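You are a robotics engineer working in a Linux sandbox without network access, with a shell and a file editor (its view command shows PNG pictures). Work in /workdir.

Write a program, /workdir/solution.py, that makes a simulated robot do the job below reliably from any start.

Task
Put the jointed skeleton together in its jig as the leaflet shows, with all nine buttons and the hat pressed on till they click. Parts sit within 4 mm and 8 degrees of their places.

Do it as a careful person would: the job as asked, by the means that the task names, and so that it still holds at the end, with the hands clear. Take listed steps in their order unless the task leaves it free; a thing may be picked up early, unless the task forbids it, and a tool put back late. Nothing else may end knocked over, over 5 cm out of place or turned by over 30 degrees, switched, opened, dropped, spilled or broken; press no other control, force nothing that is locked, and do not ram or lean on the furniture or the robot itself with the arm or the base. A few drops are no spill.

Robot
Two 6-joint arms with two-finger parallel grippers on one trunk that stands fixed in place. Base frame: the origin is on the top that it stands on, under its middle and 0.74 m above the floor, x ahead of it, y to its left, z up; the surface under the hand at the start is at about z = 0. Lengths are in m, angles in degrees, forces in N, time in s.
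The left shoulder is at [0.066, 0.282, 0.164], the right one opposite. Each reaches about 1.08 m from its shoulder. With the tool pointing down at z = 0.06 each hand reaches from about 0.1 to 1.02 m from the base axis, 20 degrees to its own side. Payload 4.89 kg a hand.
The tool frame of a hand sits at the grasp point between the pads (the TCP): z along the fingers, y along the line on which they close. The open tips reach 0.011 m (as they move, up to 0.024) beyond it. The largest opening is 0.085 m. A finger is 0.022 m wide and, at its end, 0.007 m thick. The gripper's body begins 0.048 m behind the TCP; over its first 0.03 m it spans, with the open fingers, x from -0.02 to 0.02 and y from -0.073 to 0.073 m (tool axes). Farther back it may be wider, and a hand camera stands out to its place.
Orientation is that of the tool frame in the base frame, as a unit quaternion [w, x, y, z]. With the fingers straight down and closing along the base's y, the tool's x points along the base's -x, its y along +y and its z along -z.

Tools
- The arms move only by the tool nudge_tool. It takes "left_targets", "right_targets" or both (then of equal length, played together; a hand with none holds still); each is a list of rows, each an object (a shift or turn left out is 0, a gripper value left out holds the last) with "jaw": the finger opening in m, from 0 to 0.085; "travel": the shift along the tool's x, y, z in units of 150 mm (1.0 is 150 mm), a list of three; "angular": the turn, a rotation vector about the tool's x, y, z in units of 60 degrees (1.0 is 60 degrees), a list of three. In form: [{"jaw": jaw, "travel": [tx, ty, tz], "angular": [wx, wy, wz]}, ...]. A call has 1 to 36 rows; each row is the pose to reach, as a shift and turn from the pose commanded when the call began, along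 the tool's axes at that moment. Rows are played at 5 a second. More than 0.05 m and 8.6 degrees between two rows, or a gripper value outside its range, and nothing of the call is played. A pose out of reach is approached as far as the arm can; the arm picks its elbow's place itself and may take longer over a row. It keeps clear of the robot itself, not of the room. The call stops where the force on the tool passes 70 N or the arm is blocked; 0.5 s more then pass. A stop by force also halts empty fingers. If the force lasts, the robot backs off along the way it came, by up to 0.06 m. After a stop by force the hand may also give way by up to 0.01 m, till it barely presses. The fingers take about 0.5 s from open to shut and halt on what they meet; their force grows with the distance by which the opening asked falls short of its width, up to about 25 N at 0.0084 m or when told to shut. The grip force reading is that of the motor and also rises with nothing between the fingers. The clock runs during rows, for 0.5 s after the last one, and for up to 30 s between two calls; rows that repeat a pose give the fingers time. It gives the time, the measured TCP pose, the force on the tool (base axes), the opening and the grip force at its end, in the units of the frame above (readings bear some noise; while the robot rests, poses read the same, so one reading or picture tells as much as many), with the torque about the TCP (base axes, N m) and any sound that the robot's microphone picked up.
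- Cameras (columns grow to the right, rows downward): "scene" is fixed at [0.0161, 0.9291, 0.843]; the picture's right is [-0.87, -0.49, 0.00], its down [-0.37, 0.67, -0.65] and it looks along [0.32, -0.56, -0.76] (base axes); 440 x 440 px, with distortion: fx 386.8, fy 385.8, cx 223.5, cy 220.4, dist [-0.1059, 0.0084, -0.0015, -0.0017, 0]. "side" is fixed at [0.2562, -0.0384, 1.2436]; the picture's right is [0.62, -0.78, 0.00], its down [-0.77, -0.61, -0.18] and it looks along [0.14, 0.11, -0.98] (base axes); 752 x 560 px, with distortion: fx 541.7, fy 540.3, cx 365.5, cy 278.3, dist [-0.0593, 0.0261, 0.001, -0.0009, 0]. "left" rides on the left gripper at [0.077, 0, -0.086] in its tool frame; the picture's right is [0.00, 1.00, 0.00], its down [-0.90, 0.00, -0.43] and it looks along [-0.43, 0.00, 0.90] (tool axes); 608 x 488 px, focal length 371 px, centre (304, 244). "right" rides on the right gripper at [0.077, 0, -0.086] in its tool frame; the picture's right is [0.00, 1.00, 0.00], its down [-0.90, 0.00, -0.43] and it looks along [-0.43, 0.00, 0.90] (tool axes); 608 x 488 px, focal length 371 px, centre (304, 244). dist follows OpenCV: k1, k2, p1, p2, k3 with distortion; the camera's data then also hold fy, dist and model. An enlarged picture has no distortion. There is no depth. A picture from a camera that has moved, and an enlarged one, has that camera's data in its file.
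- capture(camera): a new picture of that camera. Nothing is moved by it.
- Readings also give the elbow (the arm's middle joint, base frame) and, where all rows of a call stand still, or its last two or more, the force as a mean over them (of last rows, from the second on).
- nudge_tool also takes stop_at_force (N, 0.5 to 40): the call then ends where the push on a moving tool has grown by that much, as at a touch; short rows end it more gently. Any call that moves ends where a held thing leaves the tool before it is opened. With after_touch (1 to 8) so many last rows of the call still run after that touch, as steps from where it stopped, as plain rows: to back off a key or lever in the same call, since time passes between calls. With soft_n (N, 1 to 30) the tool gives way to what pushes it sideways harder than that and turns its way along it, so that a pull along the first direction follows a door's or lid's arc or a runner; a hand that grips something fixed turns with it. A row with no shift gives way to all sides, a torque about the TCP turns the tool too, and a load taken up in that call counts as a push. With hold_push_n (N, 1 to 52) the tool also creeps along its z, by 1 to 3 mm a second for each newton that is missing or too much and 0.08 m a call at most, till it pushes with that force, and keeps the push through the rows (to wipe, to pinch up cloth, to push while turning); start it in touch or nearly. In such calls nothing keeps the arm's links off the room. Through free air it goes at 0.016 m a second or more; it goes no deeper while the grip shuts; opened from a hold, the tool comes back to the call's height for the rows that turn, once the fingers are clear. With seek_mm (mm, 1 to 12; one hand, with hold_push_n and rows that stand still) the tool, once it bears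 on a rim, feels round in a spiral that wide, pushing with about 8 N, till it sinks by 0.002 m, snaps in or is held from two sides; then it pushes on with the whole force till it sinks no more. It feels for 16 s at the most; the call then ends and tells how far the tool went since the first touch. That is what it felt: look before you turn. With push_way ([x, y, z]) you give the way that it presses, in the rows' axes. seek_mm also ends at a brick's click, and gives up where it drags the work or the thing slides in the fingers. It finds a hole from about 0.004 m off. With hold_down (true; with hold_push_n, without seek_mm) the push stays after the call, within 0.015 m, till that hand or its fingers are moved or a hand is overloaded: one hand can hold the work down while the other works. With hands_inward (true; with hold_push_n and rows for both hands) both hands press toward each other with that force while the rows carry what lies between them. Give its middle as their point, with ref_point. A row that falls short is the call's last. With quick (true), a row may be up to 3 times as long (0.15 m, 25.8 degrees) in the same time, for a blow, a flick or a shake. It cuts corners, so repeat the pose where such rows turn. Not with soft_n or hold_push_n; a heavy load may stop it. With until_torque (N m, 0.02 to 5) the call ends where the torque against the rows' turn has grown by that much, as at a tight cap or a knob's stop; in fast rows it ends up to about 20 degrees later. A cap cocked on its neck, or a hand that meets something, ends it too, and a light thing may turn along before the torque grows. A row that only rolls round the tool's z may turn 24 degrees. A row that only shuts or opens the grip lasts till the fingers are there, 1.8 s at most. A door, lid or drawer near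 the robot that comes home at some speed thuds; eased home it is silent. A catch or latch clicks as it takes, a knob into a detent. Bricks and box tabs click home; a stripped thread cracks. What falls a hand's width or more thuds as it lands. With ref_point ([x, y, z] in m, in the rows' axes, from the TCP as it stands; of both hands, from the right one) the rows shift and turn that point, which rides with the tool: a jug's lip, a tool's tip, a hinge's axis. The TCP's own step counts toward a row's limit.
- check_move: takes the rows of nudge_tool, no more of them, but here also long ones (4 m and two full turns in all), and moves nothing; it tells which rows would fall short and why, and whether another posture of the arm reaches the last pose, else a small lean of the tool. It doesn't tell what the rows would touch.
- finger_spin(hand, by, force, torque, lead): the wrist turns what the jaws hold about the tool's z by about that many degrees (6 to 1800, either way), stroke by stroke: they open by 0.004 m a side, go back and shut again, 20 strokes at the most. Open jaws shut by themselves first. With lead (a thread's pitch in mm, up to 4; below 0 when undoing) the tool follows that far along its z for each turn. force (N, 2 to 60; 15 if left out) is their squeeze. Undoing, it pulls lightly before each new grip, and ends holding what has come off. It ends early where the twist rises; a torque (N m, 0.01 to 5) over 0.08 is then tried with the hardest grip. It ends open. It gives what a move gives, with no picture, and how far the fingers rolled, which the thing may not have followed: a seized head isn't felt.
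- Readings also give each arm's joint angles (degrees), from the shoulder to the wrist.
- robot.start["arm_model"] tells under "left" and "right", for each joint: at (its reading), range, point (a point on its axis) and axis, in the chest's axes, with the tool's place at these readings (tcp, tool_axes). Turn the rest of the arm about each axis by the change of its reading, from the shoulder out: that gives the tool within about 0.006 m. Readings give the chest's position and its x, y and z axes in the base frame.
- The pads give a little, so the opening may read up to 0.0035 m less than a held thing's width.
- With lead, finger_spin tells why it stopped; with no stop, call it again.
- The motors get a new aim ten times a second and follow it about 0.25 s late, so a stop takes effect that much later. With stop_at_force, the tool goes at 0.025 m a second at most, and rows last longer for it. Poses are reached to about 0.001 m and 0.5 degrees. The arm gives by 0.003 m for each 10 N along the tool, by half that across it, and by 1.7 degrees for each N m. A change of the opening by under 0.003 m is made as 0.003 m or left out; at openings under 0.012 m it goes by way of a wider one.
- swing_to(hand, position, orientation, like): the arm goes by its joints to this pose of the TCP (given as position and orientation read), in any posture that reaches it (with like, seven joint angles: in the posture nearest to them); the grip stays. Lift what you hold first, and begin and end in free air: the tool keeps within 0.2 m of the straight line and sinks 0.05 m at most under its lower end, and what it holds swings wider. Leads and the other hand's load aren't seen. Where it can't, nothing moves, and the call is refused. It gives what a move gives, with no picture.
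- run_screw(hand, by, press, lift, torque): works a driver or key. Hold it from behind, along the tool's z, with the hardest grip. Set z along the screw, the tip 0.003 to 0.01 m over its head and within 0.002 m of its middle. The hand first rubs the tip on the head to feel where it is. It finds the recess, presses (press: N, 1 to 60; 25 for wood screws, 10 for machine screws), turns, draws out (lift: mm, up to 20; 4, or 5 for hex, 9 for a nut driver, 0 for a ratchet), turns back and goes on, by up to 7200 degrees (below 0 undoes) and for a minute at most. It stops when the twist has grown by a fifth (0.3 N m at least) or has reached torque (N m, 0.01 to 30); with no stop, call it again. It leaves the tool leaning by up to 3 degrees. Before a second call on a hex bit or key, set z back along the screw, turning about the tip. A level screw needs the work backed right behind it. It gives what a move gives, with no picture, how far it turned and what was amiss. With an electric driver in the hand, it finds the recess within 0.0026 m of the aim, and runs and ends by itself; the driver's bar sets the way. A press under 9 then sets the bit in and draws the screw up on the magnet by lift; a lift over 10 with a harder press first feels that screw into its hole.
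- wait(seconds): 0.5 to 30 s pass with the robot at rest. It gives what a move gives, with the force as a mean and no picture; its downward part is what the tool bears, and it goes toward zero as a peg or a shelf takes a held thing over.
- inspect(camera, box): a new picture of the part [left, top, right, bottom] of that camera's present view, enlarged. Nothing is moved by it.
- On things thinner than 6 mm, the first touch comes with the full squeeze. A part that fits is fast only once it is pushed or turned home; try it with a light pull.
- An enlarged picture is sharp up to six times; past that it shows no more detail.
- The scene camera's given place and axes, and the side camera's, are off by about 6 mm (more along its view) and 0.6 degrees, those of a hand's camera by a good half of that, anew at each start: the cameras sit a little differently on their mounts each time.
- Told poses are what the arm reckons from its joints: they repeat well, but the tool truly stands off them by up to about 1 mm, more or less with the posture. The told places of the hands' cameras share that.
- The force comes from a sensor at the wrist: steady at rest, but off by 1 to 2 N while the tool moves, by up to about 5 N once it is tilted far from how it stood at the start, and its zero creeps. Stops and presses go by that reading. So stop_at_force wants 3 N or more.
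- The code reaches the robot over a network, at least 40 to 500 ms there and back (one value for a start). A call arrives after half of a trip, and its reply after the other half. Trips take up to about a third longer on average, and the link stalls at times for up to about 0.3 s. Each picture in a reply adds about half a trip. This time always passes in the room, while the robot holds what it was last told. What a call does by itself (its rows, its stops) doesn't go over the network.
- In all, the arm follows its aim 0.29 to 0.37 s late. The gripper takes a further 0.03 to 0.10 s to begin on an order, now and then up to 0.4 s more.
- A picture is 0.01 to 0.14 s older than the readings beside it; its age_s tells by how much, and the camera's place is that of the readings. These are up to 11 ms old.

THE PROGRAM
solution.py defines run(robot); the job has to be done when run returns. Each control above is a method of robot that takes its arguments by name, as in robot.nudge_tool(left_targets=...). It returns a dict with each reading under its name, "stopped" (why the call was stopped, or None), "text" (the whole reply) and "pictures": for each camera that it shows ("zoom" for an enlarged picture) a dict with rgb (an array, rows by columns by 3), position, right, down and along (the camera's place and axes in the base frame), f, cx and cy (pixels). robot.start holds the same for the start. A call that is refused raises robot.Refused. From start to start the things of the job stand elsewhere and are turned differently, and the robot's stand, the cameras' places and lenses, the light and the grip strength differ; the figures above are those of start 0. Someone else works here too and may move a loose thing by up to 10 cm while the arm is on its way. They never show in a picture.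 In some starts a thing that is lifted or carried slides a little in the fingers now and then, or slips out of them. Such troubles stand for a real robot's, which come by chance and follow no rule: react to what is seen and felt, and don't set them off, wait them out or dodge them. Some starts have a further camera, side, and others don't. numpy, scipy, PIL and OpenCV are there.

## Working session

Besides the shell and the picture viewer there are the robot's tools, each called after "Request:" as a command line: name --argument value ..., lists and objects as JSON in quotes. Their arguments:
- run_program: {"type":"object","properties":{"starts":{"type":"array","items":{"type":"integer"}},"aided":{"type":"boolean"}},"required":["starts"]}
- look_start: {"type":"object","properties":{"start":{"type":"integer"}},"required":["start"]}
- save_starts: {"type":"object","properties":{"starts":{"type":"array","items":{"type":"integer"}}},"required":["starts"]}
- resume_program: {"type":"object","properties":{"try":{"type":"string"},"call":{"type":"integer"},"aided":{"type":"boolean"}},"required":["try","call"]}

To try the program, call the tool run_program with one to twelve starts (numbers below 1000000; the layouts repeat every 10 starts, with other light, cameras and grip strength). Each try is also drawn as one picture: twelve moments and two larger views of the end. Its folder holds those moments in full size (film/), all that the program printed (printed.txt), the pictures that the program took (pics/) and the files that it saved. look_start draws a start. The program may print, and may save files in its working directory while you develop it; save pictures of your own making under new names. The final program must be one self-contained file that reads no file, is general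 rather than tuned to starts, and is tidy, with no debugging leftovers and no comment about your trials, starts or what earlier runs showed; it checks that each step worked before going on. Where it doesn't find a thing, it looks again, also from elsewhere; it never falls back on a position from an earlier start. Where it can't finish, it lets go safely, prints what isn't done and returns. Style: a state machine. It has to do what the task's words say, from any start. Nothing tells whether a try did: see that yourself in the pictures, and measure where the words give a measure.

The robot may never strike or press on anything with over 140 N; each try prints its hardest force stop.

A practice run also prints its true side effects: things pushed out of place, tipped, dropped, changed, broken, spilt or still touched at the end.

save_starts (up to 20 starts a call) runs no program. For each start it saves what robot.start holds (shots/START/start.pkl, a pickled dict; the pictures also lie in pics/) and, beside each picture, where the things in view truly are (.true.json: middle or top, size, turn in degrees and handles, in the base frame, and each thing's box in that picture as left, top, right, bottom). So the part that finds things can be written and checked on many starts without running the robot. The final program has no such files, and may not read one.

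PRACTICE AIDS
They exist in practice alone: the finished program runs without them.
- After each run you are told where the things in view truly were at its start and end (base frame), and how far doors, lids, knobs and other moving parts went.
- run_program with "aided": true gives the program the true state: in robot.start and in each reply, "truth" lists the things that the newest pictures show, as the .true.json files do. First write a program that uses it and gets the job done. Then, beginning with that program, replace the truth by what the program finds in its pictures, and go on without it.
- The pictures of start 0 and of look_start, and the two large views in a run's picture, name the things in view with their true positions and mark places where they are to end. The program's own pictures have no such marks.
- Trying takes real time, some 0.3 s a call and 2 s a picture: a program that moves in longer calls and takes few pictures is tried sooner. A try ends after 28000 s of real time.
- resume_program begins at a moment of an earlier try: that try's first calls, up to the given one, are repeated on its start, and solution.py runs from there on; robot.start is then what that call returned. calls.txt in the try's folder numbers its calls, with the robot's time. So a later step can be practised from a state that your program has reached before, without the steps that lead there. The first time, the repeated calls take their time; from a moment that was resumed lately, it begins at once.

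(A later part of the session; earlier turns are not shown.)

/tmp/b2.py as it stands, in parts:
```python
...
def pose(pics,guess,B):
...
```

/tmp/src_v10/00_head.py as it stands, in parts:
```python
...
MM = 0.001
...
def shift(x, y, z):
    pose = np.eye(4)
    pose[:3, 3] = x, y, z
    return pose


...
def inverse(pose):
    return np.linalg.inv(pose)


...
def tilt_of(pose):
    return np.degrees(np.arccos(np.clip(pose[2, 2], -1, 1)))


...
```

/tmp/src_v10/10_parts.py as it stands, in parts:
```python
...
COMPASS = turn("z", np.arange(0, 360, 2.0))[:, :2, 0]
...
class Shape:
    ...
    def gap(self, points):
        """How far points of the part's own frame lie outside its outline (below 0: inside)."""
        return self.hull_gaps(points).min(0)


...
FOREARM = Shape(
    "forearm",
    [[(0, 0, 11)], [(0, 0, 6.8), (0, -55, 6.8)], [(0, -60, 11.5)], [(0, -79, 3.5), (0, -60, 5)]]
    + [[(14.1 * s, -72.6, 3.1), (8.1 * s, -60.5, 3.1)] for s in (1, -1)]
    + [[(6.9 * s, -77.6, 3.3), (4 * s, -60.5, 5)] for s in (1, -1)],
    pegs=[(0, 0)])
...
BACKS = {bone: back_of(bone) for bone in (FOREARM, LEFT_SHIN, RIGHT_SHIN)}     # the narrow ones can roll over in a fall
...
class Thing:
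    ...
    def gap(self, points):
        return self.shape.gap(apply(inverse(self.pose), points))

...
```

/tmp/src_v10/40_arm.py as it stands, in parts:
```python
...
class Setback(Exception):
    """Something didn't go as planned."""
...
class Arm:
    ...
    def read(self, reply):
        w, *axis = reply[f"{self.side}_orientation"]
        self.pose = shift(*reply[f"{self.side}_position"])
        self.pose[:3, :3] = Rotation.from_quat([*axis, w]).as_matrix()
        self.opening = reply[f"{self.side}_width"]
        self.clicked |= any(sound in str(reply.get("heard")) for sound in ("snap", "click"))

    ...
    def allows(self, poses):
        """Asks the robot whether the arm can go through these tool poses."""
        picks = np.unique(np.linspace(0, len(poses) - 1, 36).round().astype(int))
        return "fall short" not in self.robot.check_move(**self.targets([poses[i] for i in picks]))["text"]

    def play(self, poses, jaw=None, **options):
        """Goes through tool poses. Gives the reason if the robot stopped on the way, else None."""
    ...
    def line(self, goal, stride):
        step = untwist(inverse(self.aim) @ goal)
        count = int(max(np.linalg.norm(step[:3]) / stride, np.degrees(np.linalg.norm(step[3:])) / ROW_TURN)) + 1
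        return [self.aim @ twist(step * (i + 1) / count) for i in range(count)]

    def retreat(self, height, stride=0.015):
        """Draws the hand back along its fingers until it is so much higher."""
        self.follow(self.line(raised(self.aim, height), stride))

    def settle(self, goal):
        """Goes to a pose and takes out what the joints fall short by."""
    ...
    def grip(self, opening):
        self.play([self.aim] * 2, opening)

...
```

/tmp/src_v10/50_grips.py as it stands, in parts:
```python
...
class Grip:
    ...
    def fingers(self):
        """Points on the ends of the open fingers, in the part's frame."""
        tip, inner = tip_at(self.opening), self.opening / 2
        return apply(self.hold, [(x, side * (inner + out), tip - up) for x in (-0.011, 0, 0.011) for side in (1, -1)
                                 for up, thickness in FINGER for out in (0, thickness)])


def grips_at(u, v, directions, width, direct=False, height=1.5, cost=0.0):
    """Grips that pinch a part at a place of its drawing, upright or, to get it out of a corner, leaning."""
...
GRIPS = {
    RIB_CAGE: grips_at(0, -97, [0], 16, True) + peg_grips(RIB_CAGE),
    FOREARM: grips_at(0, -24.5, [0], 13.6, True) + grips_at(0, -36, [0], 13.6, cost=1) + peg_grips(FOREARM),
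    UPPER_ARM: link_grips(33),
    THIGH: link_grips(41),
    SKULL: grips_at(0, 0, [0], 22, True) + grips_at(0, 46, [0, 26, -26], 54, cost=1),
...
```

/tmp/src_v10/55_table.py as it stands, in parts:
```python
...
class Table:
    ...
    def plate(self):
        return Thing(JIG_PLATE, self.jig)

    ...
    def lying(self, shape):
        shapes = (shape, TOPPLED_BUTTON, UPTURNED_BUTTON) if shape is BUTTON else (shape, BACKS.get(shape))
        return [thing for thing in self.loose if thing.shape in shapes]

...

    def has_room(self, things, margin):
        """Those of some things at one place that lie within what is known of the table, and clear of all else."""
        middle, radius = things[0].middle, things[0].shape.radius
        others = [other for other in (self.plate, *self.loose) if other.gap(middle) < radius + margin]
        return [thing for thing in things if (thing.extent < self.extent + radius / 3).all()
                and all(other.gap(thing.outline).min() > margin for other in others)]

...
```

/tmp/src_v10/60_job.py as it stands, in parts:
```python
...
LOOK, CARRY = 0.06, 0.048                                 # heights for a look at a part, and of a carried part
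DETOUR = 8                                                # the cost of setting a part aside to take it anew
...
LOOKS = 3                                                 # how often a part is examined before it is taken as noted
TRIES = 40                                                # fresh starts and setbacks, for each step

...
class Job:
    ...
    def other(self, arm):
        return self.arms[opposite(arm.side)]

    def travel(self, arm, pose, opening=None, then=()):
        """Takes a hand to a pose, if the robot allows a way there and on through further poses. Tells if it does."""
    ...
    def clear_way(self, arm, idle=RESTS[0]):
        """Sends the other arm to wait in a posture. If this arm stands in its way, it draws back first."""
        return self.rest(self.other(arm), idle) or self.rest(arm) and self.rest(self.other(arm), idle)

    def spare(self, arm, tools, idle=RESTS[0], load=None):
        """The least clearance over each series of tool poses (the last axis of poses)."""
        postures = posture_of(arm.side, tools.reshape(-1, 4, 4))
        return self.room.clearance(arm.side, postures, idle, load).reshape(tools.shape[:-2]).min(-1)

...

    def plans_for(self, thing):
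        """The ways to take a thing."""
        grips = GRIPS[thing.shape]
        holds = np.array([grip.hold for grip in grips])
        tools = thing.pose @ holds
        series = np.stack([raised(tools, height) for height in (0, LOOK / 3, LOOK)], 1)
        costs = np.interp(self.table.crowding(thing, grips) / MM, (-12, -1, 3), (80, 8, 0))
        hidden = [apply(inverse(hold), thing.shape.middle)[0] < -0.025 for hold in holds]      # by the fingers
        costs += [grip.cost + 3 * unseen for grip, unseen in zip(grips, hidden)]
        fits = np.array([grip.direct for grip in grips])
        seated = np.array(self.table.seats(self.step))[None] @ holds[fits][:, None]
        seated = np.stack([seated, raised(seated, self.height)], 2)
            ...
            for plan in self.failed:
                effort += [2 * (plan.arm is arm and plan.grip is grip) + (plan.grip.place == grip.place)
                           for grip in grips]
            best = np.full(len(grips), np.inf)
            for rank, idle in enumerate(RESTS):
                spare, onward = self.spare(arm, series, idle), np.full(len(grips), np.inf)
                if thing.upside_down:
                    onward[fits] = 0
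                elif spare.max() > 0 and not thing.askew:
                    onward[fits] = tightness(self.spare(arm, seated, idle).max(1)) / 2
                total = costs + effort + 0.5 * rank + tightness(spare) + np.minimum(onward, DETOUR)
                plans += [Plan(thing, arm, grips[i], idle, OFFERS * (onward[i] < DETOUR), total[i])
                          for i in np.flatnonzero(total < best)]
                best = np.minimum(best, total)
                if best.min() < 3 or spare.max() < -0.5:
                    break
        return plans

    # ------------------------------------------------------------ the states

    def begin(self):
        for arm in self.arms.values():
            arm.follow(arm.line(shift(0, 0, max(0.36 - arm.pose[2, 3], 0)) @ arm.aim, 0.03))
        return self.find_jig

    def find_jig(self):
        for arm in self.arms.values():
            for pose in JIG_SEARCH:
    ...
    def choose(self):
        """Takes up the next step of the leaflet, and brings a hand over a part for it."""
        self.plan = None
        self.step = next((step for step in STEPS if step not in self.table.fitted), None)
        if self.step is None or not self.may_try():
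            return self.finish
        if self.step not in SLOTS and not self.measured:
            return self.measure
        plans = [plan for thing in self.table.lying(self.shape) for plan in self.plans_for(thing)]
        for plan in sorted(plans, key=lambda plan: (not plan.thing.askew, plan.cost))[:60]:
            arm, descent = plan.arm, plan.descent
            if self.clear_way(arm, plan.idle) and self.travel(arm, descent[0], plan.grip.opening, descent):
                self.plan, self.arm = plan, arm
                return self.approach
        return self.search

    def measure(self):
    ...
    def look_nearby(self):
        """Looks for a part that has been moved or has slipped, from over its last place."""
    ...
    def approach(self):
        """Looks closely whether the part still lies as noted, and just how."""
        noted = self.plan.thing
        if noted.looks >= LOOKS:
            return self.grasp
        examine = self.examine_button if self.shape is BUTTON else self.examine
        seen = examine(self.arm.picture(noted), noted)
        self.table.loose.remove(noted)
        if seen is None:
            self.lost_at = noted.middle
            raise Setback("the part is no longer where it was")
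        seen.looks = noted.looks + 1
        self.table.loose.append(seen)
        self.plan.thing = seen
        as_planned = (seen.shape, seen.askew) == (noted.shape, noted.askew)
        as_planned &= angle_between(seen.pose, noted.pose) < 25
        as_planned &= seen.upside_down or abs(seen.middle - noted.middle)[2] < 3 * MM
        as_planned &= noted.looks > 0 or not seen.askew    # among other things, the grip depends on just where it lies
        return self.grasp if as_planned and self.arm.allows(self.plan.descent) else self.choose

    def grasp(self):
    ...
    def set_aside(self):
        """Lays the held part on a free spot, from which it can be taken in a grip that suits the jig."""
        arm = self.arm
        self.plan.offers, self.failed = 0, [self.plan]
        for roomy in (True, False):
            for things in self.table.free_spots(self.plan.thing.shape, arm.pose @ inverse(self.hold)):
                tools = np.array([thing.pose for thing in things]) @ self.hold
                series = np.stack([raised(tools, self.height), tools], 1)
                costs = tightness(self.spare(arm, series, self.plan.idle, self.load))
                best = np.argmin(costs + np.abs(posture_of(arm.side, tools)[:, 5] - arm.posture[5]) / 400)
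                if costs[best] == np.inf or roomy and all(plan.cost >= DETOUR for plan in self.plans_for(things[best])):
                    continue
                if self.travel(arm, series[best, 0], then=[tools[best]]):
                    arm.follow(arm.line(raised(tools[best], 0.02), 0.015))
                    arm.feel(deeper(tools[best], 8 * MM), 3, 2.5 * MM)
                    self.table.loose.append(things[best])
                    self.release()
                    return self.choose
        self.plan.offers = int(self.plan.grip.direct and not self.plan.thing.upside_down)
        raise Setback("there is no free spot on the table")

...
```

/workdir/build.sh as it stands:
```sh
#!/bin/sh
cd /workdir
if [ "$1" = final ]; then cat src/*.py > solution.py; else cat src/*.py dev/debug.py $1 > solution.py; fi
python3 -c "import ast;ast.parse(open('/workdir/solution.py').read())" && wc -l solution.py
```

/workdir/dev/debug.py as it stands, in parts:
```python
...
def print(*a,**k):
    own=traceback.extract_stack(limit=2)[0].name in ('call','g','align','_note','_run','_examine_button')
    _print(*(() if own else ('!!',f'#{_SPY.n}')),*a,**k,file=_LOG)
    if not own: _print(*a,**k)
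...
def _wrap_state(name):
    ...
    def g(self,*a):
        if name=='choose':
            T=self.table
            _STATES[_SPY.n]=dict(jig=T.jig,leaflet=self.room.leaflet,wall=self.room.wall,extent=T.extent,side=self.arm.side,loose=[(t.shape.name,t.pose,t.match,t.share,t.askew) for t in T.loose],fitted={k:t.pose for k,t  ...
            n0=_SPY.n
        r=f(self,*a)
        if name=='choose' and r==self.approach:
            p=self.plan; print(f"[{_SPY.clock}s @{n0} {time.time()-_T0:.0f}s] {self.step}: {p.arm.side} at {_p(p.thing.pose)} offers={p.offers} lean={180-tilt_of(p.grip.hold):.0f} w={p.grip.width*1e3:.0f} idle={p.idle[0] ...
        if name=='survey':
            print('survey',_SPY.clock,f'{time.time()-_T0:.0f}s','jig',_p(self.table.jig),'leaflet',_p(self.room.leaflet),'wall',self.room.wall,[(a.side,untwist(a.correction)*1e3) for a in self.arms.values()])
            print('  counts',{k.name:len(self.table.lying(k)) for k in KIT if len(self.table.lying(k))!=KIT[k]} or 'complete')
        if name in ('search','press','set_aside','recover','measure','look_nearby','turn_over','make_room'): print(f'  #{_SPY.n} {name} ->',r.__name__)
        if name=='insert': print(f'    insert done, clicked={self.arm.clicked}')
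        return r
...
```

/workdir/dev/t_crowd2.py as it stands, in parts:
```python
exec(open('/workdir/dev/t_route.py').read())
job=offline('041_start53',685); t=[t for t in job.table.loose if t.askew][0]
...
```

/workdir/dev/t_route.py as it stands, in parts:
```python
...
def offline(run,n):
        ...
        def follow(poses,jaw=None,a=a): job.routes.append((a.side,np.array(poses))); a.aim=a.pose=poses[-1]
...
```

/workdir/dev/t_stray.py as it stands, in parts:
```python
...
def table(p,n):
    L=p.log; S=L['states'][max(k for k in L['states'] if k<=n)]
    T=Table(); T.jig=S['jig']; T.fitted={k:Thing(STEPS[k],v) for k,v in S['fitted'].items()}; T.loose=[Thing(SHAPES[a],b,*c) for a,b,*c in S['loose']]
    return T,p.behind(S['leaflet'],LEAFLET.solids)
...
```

```bash
cd /workdir && python3 dev/mkresume.py 044_start121 129 141 && cat >> /tmp/resume.py <<'EOF'
def _EXTRA(job):
    job.step='right forearm'; t=job.table.lying(FOREARM)[0]; job.table.loose.remove(t); job.arm=job.arms['right']
    job.lost_at=job.arm.pose[:3,3]; print('lost at',job.lost_at)
    ch=job.check
    def check():
        ch(); return job.finish
    job.check=check
    return job.look_nearby
EOF
./build.sh /tmp/resume.py
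```

```text
1782 solution.py
```

Request:
resume_program --try "043_start121" --call 141

```text
start 121: the program ran to its end; ended at 737 s after 227 calls; force stops 0; side effects: none; picture: runs/045_start121/film.png
truly, at the start (base frame, m): rib cage middle [0.194, 0.204, 0.011], turned 55.0 degrees; forearm bone middle [0.199, 0.431, 0.011], turned 47.0 degrees; shin bone middle [0.277, 0.343, 0.011], turned -81.0 degrees; forearm bone middle [0.307, -0.435, 0.011], turned 142.0 degrees; shin bone middle [0.62, -0.597, 0.011], turned -66.0 degrees; skull middle [0.498, -0.711, 0.007], turned -130.0 degrees; upper arm bone middle [0.403, 0.339, 0.004], turned 65.0 degrees; thigh bone middle [0.378, 0.214, 0.004], turned -137.0 degrees; upper arm bone middle [0.298, -0.715, 0.004], turned -65.0 degrees; thigh bone middle [0.57, -0.491, 0.004], turned -37.0 degrees; orange button middle [0.665, 0.193, 0.006], turned -120.0 degrees; orange button middle [0.459, 0.154, 0.006], turned 43.0 degrees; orange button middle [0.297, 0.422, 0.006], turned -138.0 degrees; orange button middle [0.451, 0.193, 0.006], turned -168.0 degrees; orange button middle [0.427, -0.465, 0.006], turned -142.0 degrees; orange button middle [0.146, -0.484, 0.006], turned 142.0 degrees
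truly, at the end (base frame, m): rib cage middle [0.296, -0.121, 0.02], turned 0.0 degrees; forearm bone middle [0.173, 0.328, 0.005], turned 148.0 degrees; shin bone middle [0.277, 0.343, 0.011], turned -81.0 degrees; forearm bone middle [0.195, -0.157, 0.02], turned -8.0 degrees; shin bone middle [0.62, -0.597, 0.011], turned -66.0 degrees; skull middle [0.498, -0.711, 0.007], turned -130.0 degrees; upper arm bone middle [0.403, 0.339, 0.004], turned 65.0 degrees; thigh bone middle [0.378, 0.214, 0.004], turned -137.0 degrees; upper arm bone middle [0.298, -0.715, 0.004], turned -65.0 degrees; thigh bone middle [0.57, -0.491, 0.004], turned -37.0 degrees; orange button middle [0.665, 0.193, 0.006], turned -120.0 degrees; orange button middle [0.459, 0.154, 0.006], turned 43.0 degrees; orange button middle [0.297, 0.422, 0.006], turned -138.0 degrees; orange button middle [0.451, 0.193, 0.006], turned -168.0 degrees; orange button middle [0.427, -0.465, 0.006], turned -142.0 degrees; orange button middle [0.146, -0.484, 0.006], turned 142.0 degrees
lost at [0.27 0.29 0.08]
right forearm: the fingers met something on the way down
right forearm: no part for it is found within reach
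Not done: right forearm, left shin, right shin, left upper arm, right upper arm, left thigh, right thigh, skull, neck button, left shoulder button, right shoulder button, left elbow button, right elbow button, left hip button, right hip button, left knee button, right knee button, hat.
```

```bash
cd /workdir && cut -c1-260 runs/045_start121/log.txt | head -60
```

```text
!! #143 lost at [0.27 0.29 0.08]
  #150 look_nearby -> choose
    #151 check: 36 rows: left hand would fall short: row 35, 36 (row 35: the arm would meet the robot's body; short by 0.019 m and 0.0 degrees; no clear posture reaches the la
    #153 check: 36 rows: left hand would fall short: row 35, 36 (row 35: the arm would meet the robot's body; short by 0.007 m and 0.0 degrees; no clear posture reaches the la
[301.3s @150 156s] right forearm: right at (191.9,358.1,14.6 y-31.4 t9.9) offers=0 lean=15 w=14 idle=105.0 cost=25.3 ASKEW
    pic#161 examine/back of the forearm: d=[-3.37 -0.01  1.24] rot=[ 0.22 -0.02  0.48] match=0.27 share=1.00
    pic#161 examine/back of the forearm: d=[ 1.66 -0.13 -1.13] rot=[ 0.52  0.33 -0.06] match=0.95 share=1.00
    #166 check: 36 rows: left hand would fall short: row 35, 36 (row 35: the arm would meet the robot's body; short by 0.019 m and 0.0 degrees; no clear posture reaches the la
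    #168 check: 36 rows: left hand would fall short: row 35, 36 (row 35: the arm would meet the robot's body; short by 0.005 m and 0.0 degrees; no clear posture reaches the la
[323.1s @161 169s] right forearm: right at (191.0,356.3,14.7 y-31.6 t9.5) offers=0 lean=15 w=14 idle=105.0 cost=24.2 ASKEW
    pic#174 examine/back of the forearm: d=[-2.82  0.61  0.34] rot=[ 0.01 -0.01  0.03] match=0.36 share=1.00
    pic#174 examine/back of the forearm: d=[-0.36  0.27 -0.09] rot=[ 0.19  0.02 -0.05] match=0.95 share=1.00
    #177 right hand out of reach, approached as far as the arm can: row 7 (row 7: the arm would meet the robot's body; short by 0.004 m and 0.0 degrees)
    #177 r n=7 [6] -> p=[168.5 320.3  37.4] F=[0.9, -0.2, 1.8] w=0.0209  
       short 7.4 side [ 0.32 -0.64]
!! #178 right forearm: the fingers met something on the way down
  #180 recover -> look_nearby
  #188 look_nearby -> choose
[367.7s @188 195s] right forearm: right at (191.6,357.7,15.3 y-31.2 t9.8) offers=0 lean=0 w=6 idle=160.0 cost=15.0 ASKEW
    pic#195 examine/forearm: d=[-3.24  1.43 -0.12] rot=[-0.44 -0.45 -3.6 ] match=0.50 share=1.00
    pic#195 examine/forearm: d=[0.38 0.11 1.05] rot=[0.54 0.04 0.29] match=0.95 share=1.00
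    pic#198 examine/forearm: d=[0.13 0.36 1.76] rot=[ 0.68 -0.24  0.38] match=0.94 share=1.00
    pic#198 examine/forearm: d=[-1.1  -0.88 -8.06] rot=[ 0.68 -0.29  0.39] match=0.95 share=1.00
    pic#198 examine/forearm: d=[ 1.36  1.59 11.58] rot=[ 0.69 -0.18  0.37] match=0.94 share=1.00
    pic#198 examine/forearm: d=[-0.07 -0.01  0.13] rot=[ 0.31  0.67 -0.03] match=0.95 share=1.00
    #204 check: 36 rows: left hand would fall short: row 35, 36 (row 35: the arm would meet the robot's body; short by 0.02 m and 0.0 degrees; no clear posture reaches the las
[394.0s @200 211s] right forearm: right at (191.8,357.6,13.7 y-31.6 t10.3) offers=0 lean=15 w=14 idle=105.0 cost=26.3 ASKEW
    pic#212 examine/back of the forearm: d=[ 0.25 -0.54 -0.3 ] rot=[ 0.12 -0.01 -0.26] match=0.51 share=0.85
    pic#212 examine/back of the forearm: d=[ 0.64 -0.24 -1.02] rot=[-0.24  0.12 -0.19] match=0.93 share=0.84
    #213 check: 6 rows: right hand would fall short: row 6 (row 6: the arm would meet the robot's body; short by 0.003 m and 0.0 degrees; no clear posture reaches the last po
    #218 check: 36 rows: left hand would fall short: row 35, 36 (row 35: the arm would meet the robot's body; short by 0.02 m and 0.0 degrees; no clear posture reaches the las
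[416.5s @213 224s] right forearm: right at (191.6,357.9,15.0 y-31.6 t10.4) offers=0 lean=15 w=14 idle=105.0 cost=26.5 ASKEW
    pic#224 examine/back of the forearm: d=[ 0.19 -0.25 -0.37] rot=[ 0.08 -0.   -0.16] match=0.56 share=0.85
    pic#224 examine/back of the forearm: d=[ 0.11  0.02 -0.09] rot=[-0.26  0.09 -0.07] match=0.93 share=0.84
    #225 check: 6 rows: right hand would fall short: row 6 (row 6: the arm would meet the robot's body; short by 0.003 m and 0.0 degrees; no clear posture reaches the last po
    #230 check: 36 rows: left hand would fall short: row 35, 36 (row 35: the arm would meet the robot's body; short by 0.021 m and 0.0 degrees; no clear posture reaches the la
    #232 check: 36 rows: right hand would fall short: row 36 (row 36: the arm would meet the robot's body; short by 0.003 m and 0.0 degrees; no clear posture reaches the last 
    #234 check: 36 rows: right hand would fall short: row 36 (row 36: the arm would meet the robot's body; short by 0.005 m and 0.0 degrees; no clear posture reaches the last 
    #236 check: 36 rows: right hand would fall short: row 34, 35, 36 (row 34: the arm would meet the other arm; short by 0.006 m and 0.0 degrees; no clear posture reaches the 
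    #238 check: 36 rows: left hand would fall short: row 35, 36 (row 35: the arm would meet the robot's body; short by 0.007 m and 0.0 degrees; no clear posture reaches the la
    #240 check: 36 rows: right hand would fall short: row 36 (row 36: the arm would meet the robot's body; short by 0.003 m and 0.0 degrees; no clear posture reaches the last 
    #242 check: 36 rows: right hand would fall short: row 31, 32, 33, 34, 35, 36 (row 31: the arm would meet the other arm; short by 0.005 m and 0.0 degrees; no clear posture 
    #243 check: 34 rows: right hand would fall short: row 34 (row 34: the arm would meet the other arm; short by 0.005 m and 0.0 degrees; no clear posture reaches the last pos
    #244 check: 36 rows: right hand would fall short: row 31, 32, 33, 34, 35, 36 (row 31: the arm would meet the other arm; short by 0.006 m and 0.0 degrees; no clear posture 
    #245 check: 33 rows: right hand would fall short: row 33 (row 33: the arm would meet the other arm; short by 0.006 m and 0.0 degrees; no clear posture reaches the last pos
    #246 check: 36 rows: right hand would fall short: row 31, 32, 33, 34, 35, 36 (row 31: the arm would meet the other arm; short by 0.006 m and 0.0 degrees; no clear posture 
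    #247 check: 35 rows: right hand would fall short: row 35 (row 35: the arm would meet the other arm; short by 0.006 m and 0.0 degrees; no clear posture reaches the last pos
    #248 check: 36 rows: right hand would fall short: row 31, 32, 33, 34, 35, 36 (row 31: the arm would meet the other arm; short by 0.006 m and 0.0 degrees; no clear posture 
    #249 check: 36 rows: right hand would fall short: row 36 (row 36: the arm would meet the other arm; short by 0.006 m and 0.0 degrees; no clear posture reaches the last pos
    #250 check: 36 rows: right hand would fall short: row 31, 32, 33, 34, 35, 36 (row 31: the arm would meet the other arm; short by 0.005 m and 0.0 degrees; no clear posture 
    #251 check: 36 rows: right hand would fall short: row 36 (row 36: the arm would meet the other arm; short by 0.005 m and 0.0 degrees; no clear posture reaches the last pos
    #252 check: 36 rows: right hand would fall short: row 31, 32, 33, 34, 35, 36 (row 31: the arm would meet the other arm; short by 0.007 m and 0.0 degrees; no clear posture 
    #253 check: 36 rows: right hand would fall short: row 36 (row 36: the arm would meet the other arm; short by 0.007 m and 0.0 degrees; no clear posture reaches the last pos
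    #254 check: 36 rows: right hand would fall short: row 31, 32, 33, 34, 35, 36 (row 31: the arm would meet the other arm; short by 0.007 m and 0.0 degrees; no clear posture 
    #255 check: 36 rows: right hand would fall short: row 36 (row 36: the arm would meet the other arm; short by 0.007 m and 0.0 degrees; no clear posture reaches the last pos
    #256 check: 36 rows: right hand would fall short: row 31, 32, 33, 34, 35, 36 (row 31: the arm would meet the other arm; short by 0.005 m and 0.0 degrees; no clear posture 
    #257 check: 36 rows: right hand would fall short: row 36 (row 36: the arm would meet the other arm; short by 0.005 m and 0.0 degrees; no clear posture reaches the last pos
    #258 check: 36 rows: right hand would fall short: row 32, 33, 34, 35, 36 (row 32: the arm would meet the other arm; short by 0.006 m and 0.0 degrees; no clear posture reac
    #259 check: 36 rows: right hand would fall short: row 36 (row 36: the arm would meet the other arm; short by 0.006 m and 0.0 degrees; no clear posture reaches the last pos
    #260 check: 36 rows: right hand would fall short: row 32, 33, 34, 35, 36 (row 32: the arm would meet the other arm; short by 0.02 m and 1.0 degrees; no clear posture reach
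```

```bash
cd /workdir && python3 - <<'EOF'
def sub(f,a,b):
    f='src/'+f; s=open(f).read(); assert s.count(a)==1,(a,s.count(a)); open(f,'w').write(s.replace(a,b))
open('src/50_grips.py','a').write('''DRAGS = {shape: grips_at(*np.divide(grips[0].place, MM), range(0, 180, 30), 0, height=shape.height / MM)
         for shape, grips in GRIPS.items()}               # the shut fingers stand on top of the part
''')
J='60_job.py'
sub(J,'''    def plans_for(self, thing):
        """The ways to take a thing."""
        grips = GRIPS[thing.shape]
''','''    def plans_for(self, thing, means=GRIPS):
        """The ways to take a thing, or to drag it."""
        grips = means[thing.shape]
''')
sub(J,'''                elif spare.max() > 0 and not thing.askew:''','''                elif fits.any() and spare.max() > 0 and not thing.askew:''')
sub(J,'''        plans = [plan for thing in self.table.lying(self.shape) for plan in self.plans_for(thing)]
        for plan in sorted(plans, key=lambda plan: (not plan.thing.askew, plan.cost))[:60]:
            arm, descent = plan.arm, plan.descent
            if self.clear_way(arm, plan.idle) and self.travel(arm, descent[0], plan.grip.opening, descent):
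                self.plan, self.arm = plan, arm
                return self.approach
        return self.search
''','''        things = self.table.lying(self.shape)
        off_jig = [thing for thing in things if self.table.plate.gap(thing.middle) > 0]
        options = [(things, GRIPS), (off_jig, DRAGS)]
        for things, means in options[::-1] if len(self.failed) > FUMBLES else options:
            plans = [plan for thing in things for plan in self.plans_for(thing, means)]
            for plan in sorted(plans, key=lambda plan: (not plan.thing.askew, plan.cost))[:40]:
                arm, descent = plan.arm, plan.descent
                if self.clear_way(arm, plan.idle) and self.travel(arm, descent[0], plan.grip.opening, descent):
                    self.plan, self.arm = plan, arm
                    return self.approach
        return self.search
''')
sub(J,'''TRIES = 40 ''','''FUMBLES = 3                                               # how many grips may fail before the part is dragged elsewhere
TRIES = 40 ''')
sub(J,'''        noted = self.plan.thing
        if noted.looks >= LOOKS:
            return self.grasp
''','''        noted = self.plan.thing
        onward = self.grasp if self.plan.grip.width else self.drag
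        if noted.looks >= LOOKS:
            return onward
''')
sub(J,'''        return self.grasp if as_planned and self.arm.allows(self.plan.descent) else self.choose
''','''        return onward if as_planned and self.arm.allows(self.plan.descent) else self.choose

    def drag(self):
        """Draws a part that can't be gripped where it lies to a better place, under the tips of the shut fingers."""
        arm, thing, tool = self.arm, self.plan.thing, self.plan.tool
        self.table.loose.remove(thing)
        self.failed, self.lost_at = [], thing.middle
        ways = [shift(*length * way, 0) for length in (0.04, 0.08) for way in COMPASS[::23]]
        moved = self.table.has_room([replace(thing, pose=way @ thing.pose) for way in ways], 3 * MM, 0.08)
        for there in sorted(moved, key=lambda there: min((plan.cost for plan in self.plans_for(there)), default=np.inf)):
            way = there.pose @ inverse(thing.pose)
            if self.spare(arm, (way @ tool)[None], self.plan.idle) > 0 and arm.allows([tool, way @ tool]):
                arm.grip(0)
                arm.settle(shift(0, 0, 8 * MM) @ tool)
                arm.play(arm.line(shift(0, 0, -6 * MM) @ tool, 2 * MM), stop_at_force=4)
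                arm.follow([shift(0, 0, -2 * MM) @ arm.aim])
                arm.play(arm.line(way @ arm.aim, 5 * MM), stop_at_force=20)
                arm.retreat(LOOK)
                self.lost_at = there.middle
                return self.look_nearby
        raise Setback("there is no room to drag the part")
''')
T='55_table.py'
sub(T,'''    def has_room(self, things, margin):
        """Those of some things at one place that lie within what is known of the table, and clear of all else."""
        middle, radius = things[0].middle, things[0].shape.radius
        others = [other for other in (self.plate, *self.loose) if other.gap(middle) < radius + margin]
        return [thing for thing in things if (thing.extent < self.extent + radius / 3).all()
''','''    def has_room(self, things, margin):
        """Those of some things at one place that lie within what is known of the table, and clear of all else."""
        middle, radius = things[0].middle, things[0].shape.radius
        others = [other for other in (self.plate, *self.loose) if other.gap(middle) < radius + margin]
        return [thing for thing in things if (thing.extent < self.extent + radius / 3).all()
''')
sub(J,'''        ways = [shift(*length * way, 0) for length in (0.04, 0.08) for way in COMPASS[::23]]
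        moved = self.table.has_room([replace(thing, pose=way @ thing.pose) for way in ways], 3 * MM, 0.08)
        for there in sorted(moved, key=lambda there: min((plan.cost for plan in self.plans_for(there)), default=np.inf)):
''','''        places = [replace(thing, pose=shift(*length * way, 0) @ thing.pose)
                  for length in (0.04, 0.08) for way in COMPASS[::23]]
        for there in sorted((there for there in places if self.table.has_room([there], 3 * MM)), key=self.cost_of):
''')
sub(J,'''    # ------------------------------------------------------------ the states
''','''    def cost_of(self, thing):
        """What it costs to take a thing in the best way."""
        return min((plan.cost for plan in self.plans_for(thing)), default=np.inf)

    # ------------------------------------------------------------ the states
''')
sub(J,"roomy and all(plan.cost >= DETOUR for plan in self.plans_for(things[best])):","roomy and self.cost_of(things[best]) >= DETOUR:")
EOF
sed -i "s/'turn_over','make_room')/'turn_over','make_room','drag')/g" dev/debug.py; grep -n "'drag'" dev/debug.py | cut -c1-80; awk 'length>120{print FILENAME":"FNR":"length": "$0}' src/*.py
cat > /tmp/t.py <<'EOF'
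exec(open('/workdir/dev/t_route.py').read())
job=offline('045_start121',188); T=job.table
t=T.lying(FOREARM)[0]; t.shape=BACKS[FOREARM]
for means in (GRIPS,DRAGS):
    t0=time.time(); P=sorted(job.plans_for(t,means),key=lambda p:p.cost); print(len(P),time.time()-t0)
    for p in P[:5]: print(p.arm.side,round(p.cost,1),round(180-tilt_of(p.grip.hold)),p.idle[0],p.offers,job.spare(p.arm,p.tool[None],p.idle))
T.loose.remove(t); t0=time.time()
for l in (0.04,0.08):
    print([(round(job.cost_of(th),1) if T.has_room([th],3*MM) else None) for th in [replace(t,pose=shift(*l*w,0)@t.pose) for w in COMPASS[::23]]])
print(time.time()-t0)
EOF
python3 /tmp/t.py
```

```text
47:        if name in ('search','press','set_aside','recover','measure','look_ne
52:for _n in ('choose','survey','set_aside','recover','search','press','measure'
18 0.03841280937194824
left 19.4 45 60.0 0 0.008448678731246138
left 22.0 45 60.0 0 0.014502114006302719
right 24.4 15 105.0 0 0.00250381552942031
right 25.1 15 105.0 0 0.002503815529420329
right 26.2 15 105.0 0 0.0016448578172542291
75 0.13622426986694336
right 10.9 0 160.0 0 0.018621123001249826
right 11.2 0 160.0 0 0.022875138006540553
left 11.3 30 60.0 0 0.018912504753728982
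left 11.4 30 60.0 0 0.03040424088405145
left 11.5 30 60.0 0 0.024423841600075564
[None, np.float64(21.4), inf, inf, np.float64(25.4), np.float64(12.6), np.float64(10.2), None]
[None, np.float64(10.8), inf, None, None, np.float64(10.2), np.float64(10.1), np.float64(5.5)]
0.5488531589508057
```

```bash
cd /workdir && ./build.sh /tmp/resume.py
```

```text
1814 solution.py
```

Request:
resume_program --try "043_start121" --call 141

```text
start 121: the program ran to its end; ended at 430 s after 102 calls; force stops 0; side effects: none; picture: runs/046_start121/film.png
truly, at the start (base frame, m): rib cage middle [0.194, 0.204, 0.011], turned 55.0 degrees; forearm bone middle [0.199, 0.431, 0.011], turned 47.0 degrees; shin bone middle [0.277, 0.343, 0.011], turned -81.0 degrees; forearm bone middle [0.307, -0.435, 0.011], turned 142.0 degrees; shin bone middle [0.62, -0.597, 0.011], turned -66.0 degrees; skull middle [0.498, -0.711, 0.007], turned -130.0 degrees; upper arm bone middle [0.403, 0.339, 0.004], turned 65.0 degrees; thigh bone middle [0.378, 0.214, 0.004], turned -137.0 degrees; upper arm bone middle [0.298, -0.715, 0.004], turned -65.0 degrees; thigh bone middle [0.57, -0.491, 0.004], turned -37.0 degrees; orange button middle [0.665, 0.193, 0.006], turned -120.0 degrees; orange button middle [0.459, 0.154, 0.006], turned 43.0 degrees; orange button middle [0.297, 0.422, 0.006], turned -138.0 degrees; orange button middle [0.451, 0.193, 0.006], turned -168.0 degrees; orange button middle [0.427, -0.465, 0.006], turned -142.0 degrees; orange button middle [0.146, -0.484, 0.006], turned 142.0 degrees
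truly, at the end (base frame, m): rib cage middle [0.296, -0.121, 0.02], turned 0.0 degrees; forearm bone middle [0.399, -0.157, 0.02], turned 14.0 degrees; shin bone middle [0.277, 0.343, 0.011], turned -81.0 degrees; forearm bone middle [0.195, -0.157, 0.02], turned -8.0 degrees; shin bone middle [0.62, -0.597, 0.011], turned -66.0 degrees; skull middle [0.498, -0.711, 0.007], turned -130.0 degrees; upper arm bone middle [0.403, 0.339, 0.004], turned 65.0 degrees; thigh bone middle [0.378, 0.214, 0.004], turned -137.0 degrees; upper arm bone middle [0.298, -0.715, 0.004], turned -65.0 degrees; thigh bone middle [0.57, -0.491, 0.004], turned -37.0 degrees; orange button middle [0.665, 0.193, 0.006], turned -120.0 degrees; orange button middle [0.427, -0.465, 0.006], turned -142.0 degrees; orange button middle [0.146, -0.484, 0.006], turned 142.0 degrees; orange button middle [0.404, -0.522, 0.006], turned 60.0 degrees; orange button middle [0.275, -0.533, 0.006], turned -22.0 degrees; orange button middle [0.45, -0.296, 0.006], turned -50.0 degrees
lost at [0.27 0.29 0.08]
Not done: left shin, right shin, left upper arm, right upper arm, left thigh, right thigh, skull, neck button, left shoulder button, right shoulder button, left elbow button, right elbow button, left hip button, right hip button, left knee button, right knee button, hat.
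```

```bash
cd /workdir && grep -v "check:" runs/046_start121/log.txt | cut -c1-200 | head -70
```

```text
!! #143 lost at [0.27 0.29 0.08]
  #150 look_nearby -> choose
[301.6s @150 26s] right forearm: right at (192.4,357.8,15.2 y-31.4 t10.0) offers=0 lean=0 w=6 idle=160.0 cost=15.0 ASKEW
    pic#157 examine/forearm: d=[-3.57  2.45 -0.28] rot=[-0.44 -0.5  -3.81] match=0.48 share=1.00
    pic#157 examine/forearm: d=[-0.03  1.06  0.8 ] rot=[-0.03 -0.1   0.04] match=0.95 share=1.00
    pic#160 examine/forearm: d=[0.02 1.17 1.  ] rot=[-0.07 -0.34  0.07] match=0.96 share=1.00
    pic#160 examine/forearm: d=[-1.13 -0.13 -8.82] rot=[-0.06 -0.39  0.08] match=0.96 share=1.00
    pic#160 examine/forearm: d=[ 1.18  2.47 10.82] rot=[-0.07 -0.3   0.07] match=0.96 share=1.00
    pic#160 examine/forearm: d=[-0.01 -0.02  0.01] rot=[ 0.06  0.21 -0.03] match=0.96 share=1.00
[327.8s @162 41s] right forearm: right at (191.5,357.4,14.1 y-31.5 t10.1) offers=0 lean=15 w=14 idle=105.0 cost=23.9 ASKEW
    pic#174 examine/back of the forearm: d=[-1.76  0.06 -0.01] rot=[ 0.23 -0.03  0.5 ] match=0.39 share=1.00
    pic#174 examine/back of the forearm: d=[ 0.33  0.04 -1.3 ] rot=[ 0.89  0.45 -0.28] match=0.95 share=1.00
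    #180 r n=7 [6] -> p=[170.6 321.   35.5] F=[1.0, 0.0, 1.8] w=0.0209  
       short 3.8 side [0.64 0.49]
    #187 r n=14 [3] -> p=[255.8 233.6  37.4] F=[0.9, -0.7, 2.3] w=0.0137  STOP
       short 8.5 side [ 0.76 -0.25]
  #189 set_aside -> choose
[364.5s @189 63s] right forearm: left at (278.2,269.3,14.3 y-31.8 t10.0) offers=3 lean=45 w=14 idle=60.0 cost=6.5
    pic#196 examine/back of the forearm: d=[ 0.19 -0.25  0.13] rot=[0.24 0.   0.35] match=0.22 share=1.00
    pic#196 examine/back of the forearm: d=[ 2.09 -0.58 -2.16] rot=[ 0.83 -0.12 -1.22] match=0.95 share=1.00
[365.9s @196 64s] right forearm: left at (278.9,272.3,14.8 y-31.3 t10.0) offers=3 lean=45 w=14 idle=60.0 cost=5.5 ASKEW
    pic#199 examine/back of the forearm: d=[-1.69  0.09  1.28] rot=[0.45 0.02 0.65] match=0.22 share=1.00
    pic#199 examine/back of the forearm: d=[ 0.19 -0.13 -0.07] rot=[-0.07  0.02  0.07] match=0.94 share=1.00
    #205 l n=8 [6] -> p=[268.5 255.6  36. ] F=[-0.2, 1.1, -1.3] w=0.0204  
       short -0.2 side [-0.37  0.56]
    #212 l n=20 [3] -> p=[258.7 248.   59.6] F=[0.8, -0.6, -1.2] w=0.0137  STOP
    #213 l n=2 [] -> p=[258.7 248.   59.6] F=[1.1, -0.9, -1.9] w=0.0504 {'heard': 'thud'} 
  #214 turn_over -> look_nearby
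  #217 look_nearby -> choose
[395.5s @217 84s] right forearm: left at (276.4,202.8,0.2 y-161.8 t0.0) offers=3 lean=0 w=14 idle=60.0 cost=0.5
    pic#220 examine/forearm: d=[ 0.19 -0.21 -0.21] rot=[ 0.   -0.    0.02] match=0.93 share=0.99
    pic#220 examine/forearm: d=[ 0.38 -0.2  -0.55] rot=[0.15 0.24 0.02] match=0.93 share=0.98
    #225 l n=5 [6] -> p=[268.3 226.3  25.6] F=[-0.2, -0.3, 0.4] w=0.0204  
       short 0.3 side [-0.18  0.1 ]
    pic#231 fit_or_askew/forearm: d=[-1.71 -0.74 -0.42] rot=[-0.   -0.02 -0.08] match=0.86 share=0.54
    pic#231 fit_or_askew/forearm: d=[-1.45 -0.73 -0.92] rot=[-0.17  0.22 -0.09] match=0.85 share=0.54
    pic#231 sight/assembly: d=[-0.75 -0.62 -0.07] rot=[-0.06 -0.09  0.17] match=0.93 share=0.29
    #236 l n=7 [7] -> p=[ 396.1 -147.1   34.3] F=[-1.0, 1.1, 5.4] w=0.0137  
       short 2.3 side [-0.21 -0.2 ]
    pic#240 check/assembly: d=[-0.71 -0.88 -0.65] rot=[-0.04 -0.04  0.1 ] match=0.91 share=0.29
    pic#240 check/forearm: d=[ 0.47  0.68 -0.68] rot=[-0.25  0.24 -0.1 ] match=0.94 share=1.00
    pic#240 check/forearm: d=[ 0.22  0.67 -0.03] rot=[-0.   -0.   -0.09] match=0.93 share=1.00
!! #243 Not done: left shin, right shin, left upper arm, right upper arm, left thigh, right thigh, skull, neck button, left shoulder button, right shoulder button, left elbow button, right elbow butto
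END clock 429.5 calls 243 pics 10 106s
```

```bash
cd /workdir && python3 dev/mkresume.py 044_start121 129 141 && cat >> /tmp/resume.py <<'EOF'
def _EXTRA(job):
    job.step='right forearm'; t=job.table.lying(FOREARM)[0]; job.table.loose.remove(t); job.arm=job.arms['right']
    job.lost_at=job.arm.pose[:3,3]
    job.look_nearby()
    for step in ('right forearm','left shin','left thigh','skull','hat','neck button','neck button'):
        job.step=step
        for _ in range(4):
            plans=sorted((p for t in job.table.lying(job.shape) for p in job.plans_for(t,DRAGS)),key=lambda p:p.cost)
            plans=plans[::-1][len(plans)//2:] if step=='neck button' else plans
            for plan in plans[:40]:
                if job.clear_way(plan.arm,plan.idle) and job.travel(plan.arm,plan.descent[0],plan.grip.opening,plan.descent):
                    job.plan,job.arm=plan,plan.arm; break
            if job.approach()==job.drag: break
        before=job.plan.thing.middle
        try: job.drag()
        except Setback as e: print(step,e); job.arm.retreat(0.02)
        want=job.lost_at; known=list(job.table.loose); job.look_nearby()
        print(step,'lean',round(180-tilt_of(job.plan.grip.hold)),'from',before*1e3,'to',want*1e3,'found',[(t.shape.name,t.middle*1e3) for t in job.table.loose if t not in known and np.linalg.norm(t.middle-want)<0.09])
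    return job.finish
EOF
./build.sh /tmp/resume.py
```

```text
1825 solution.py
```

Request:
resume_program --try "043_start121" --call 141

```text
start 121: the program crashed; ended at 364 s after 58 calls; force stops 0; side effects: none; picture: runs/047_start121/film.png
truly, at the start (base frame, m): rib cage middle [0.194, 0.204, 0.011], turned 55.0 degrees; forearm bone middle [0.199, 0.431, 0.011], turned 47.0 degrees; shin bone middle [0.277, 0.343, 0.011], turned -81.0 degrees; forearm bone middle [0.307, -0.435, 0.011], turned 142.0 degrees; shin bone middle [0.62, -0.597, 0.011], turned -66.0 degrees; skull middle [0.498, -0.711, 0.007], turned -130.0 degrees; upper arm bone middle [0.403, 0.339, 0.004], turned 65.0 degrees; thigh bone middle [0.378, 0.214, 0.004], turned -137.0 degrees; upper arm bone middle [0.298, -0.715, 0.004], turned -65.0 degrees; thigh bone middle [0.57, -0.491, 0.004], turned -37.0 degrees; orange button middle [0.665, 0.193, 0.006], turned -120.0 degrees; orange button middle [0.459, 0.154, 0.006], turned 43.0 degrees; orange button middle [0.297, 0.422, 0.006], turned -138.0 degrees; orange button middle [0.451, 0.193, 0.006], turned -168.0 degrees; orange button middle [0.427, -0.465, 0.006], turned -142.0 degrees; orange button middle [0.146, -0.484, 0.006], turned 142.0 degrees
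truly, at the end (base frame, m): rib cage middle [0.296, -0.121, 0.02], turned 0.0 degrees; forearm bone middle [0.174, 0.328, 0.005], turned 148.0 degrees; shin bone middle [0.283, 0.343, 0.011], turned -81.0 degrees; forearm bone middle [0.195, -0.157, 0.02], turned -8.0 degrees; shin bone middle [0.62, -0.597, 0.011], turned -66.0 degrees; skull middle [0.498, -0.711, 0.007], turned -130.0 degrees; upper arm bone middle [0.403, 0.339, 0.004], turned 65.0 degrees; thigh bone middle [0.378, 0.214, 0.004], turned -137.0 degrees; upper arm bone middle [0.298, -0.715, 0.004], turned -65.0 degrees; thigh bone middle [0.57, -0.491, 0.004], turned -37.0 degrees; orange button middle [0.665, 0.193, 0.006], turned -120.0 degrees; orange button middle [0.459, 0.154, 0.006], turned 43.0 degrees; orange button middle [0.297, 0.422, 0.006], turned -138.0 degrees; orange button middle [0.451, 0.193, 0.006], turned -168.0 degrees; orange button middle [0.427, -0.465, 0.006], turned -142.0 degrees; orange button middle [0.146, -0.484, 0.006], turned 142.0 degrees
right forearm lean 0 from [172.92 326.35  16.31] to [235.96 277.1   16.31] found [('forearm', array([167.44, 330.05,   8.15]))]
left shin lean 15 from [276.96 343.55   8.  ] to [316.96 343.55   8.  ] found [('left shin', array([283.26, 343.6 ,   8.08]))]
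Traceback (most recent call last):
  File "solution.py", line 1786, in run
    def run(robot): _run(robot)
                    ~~~~^^^^^^^
  File "solution.py", line 1790, in _run
    try: (_PREPARE(_SPY) if _PREPARE else Job(_SPY)).run()
         ~~~~~~~~~~~~~~~~~~~~~~~~~~~~~~~~~~~~~~~~~~~~~~~^^
  File "solution.py", line 1172, in run
    state = state()
  File "solution.py", line 1805, in <lambda>
    job.begin=(lambda: _EXTRA(job)) if _EXTRA else job.choose
                       ~~~~~~^^^^^
  File "solution.py", line 1814, in _EXTRA
    plans=sorted((p for t in job.table.lying(job.shape) for p in job.plans_for(t,DRAGS)),key=lambda p:p.cost)
  File "solution.py", line 1814, in <genexpr>
    plans=sorted((p for t in job.table.lying(job.shape) for p in job.plans_for(t,DRAGS)),key=lambda p:p.cost)
                                                                 ~~~~~~~~~~~~~^^^^^^^^^
  File "solution.py", line 1365, in plans_for
    seated = np.array(self.table.seats(self.step))[None] @ holds[fits][:, None]
                      ~~~~~~~~~~~~~~~~^^^^^^^^^^^
  File "solution.py", line 1056, in seats
    upper, lower = (self.peg(joint) for joint in LINKS[step][1:])
    ^^^^^^^^^^^^
  File "solution.py", line 1056, in <genexpr>
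    upper, lower = (self.peg(joint) for joint in LINKS[step][1:])
                    ~~~~~~~~^^^^^^^
  File "solution.py", line 1049, in peg
    return apply(self.fitted[part].pose, self.fitted[part].shape.pegs[index])[:2]
                 ~~~~~~~~~~~^^^^^^
KeyError: 'left shin'
```

```bash
cd /workdir && grep -v "check:\|pic#\|!!" runs/047_start121/log.txt | cut -c1-200 | head -40
```

```text
  #150 look_nearby -> choose
    #170 r n=8 [4] -> p=[177.4 332.2  40.6] F=[1.3, -0.7, 1.7] w=0.0  STOP
    #172 r n=17 [20] -> p=[240.2 282.8  38.5] F=[0.7, -0.1, 0.5] w=0.0  
  #173 drag -> look_nearby
  #181 look_nearby -> choose
    #193 l n=8 [4] -> p=[287.7 334.6  33.6] F=[0.3, 0.6, 0.1] w=0.0  STOP
    #195 l n=9 [20] -> p=[298.3 333.8  33.8] F=[2.1, -0.3, 3.8] w=0.0  STOP
  #196 drag -> look_nearby
  #199 look_nearby -> choose
END clock 364.1 calls 199 pics 7 68s
```

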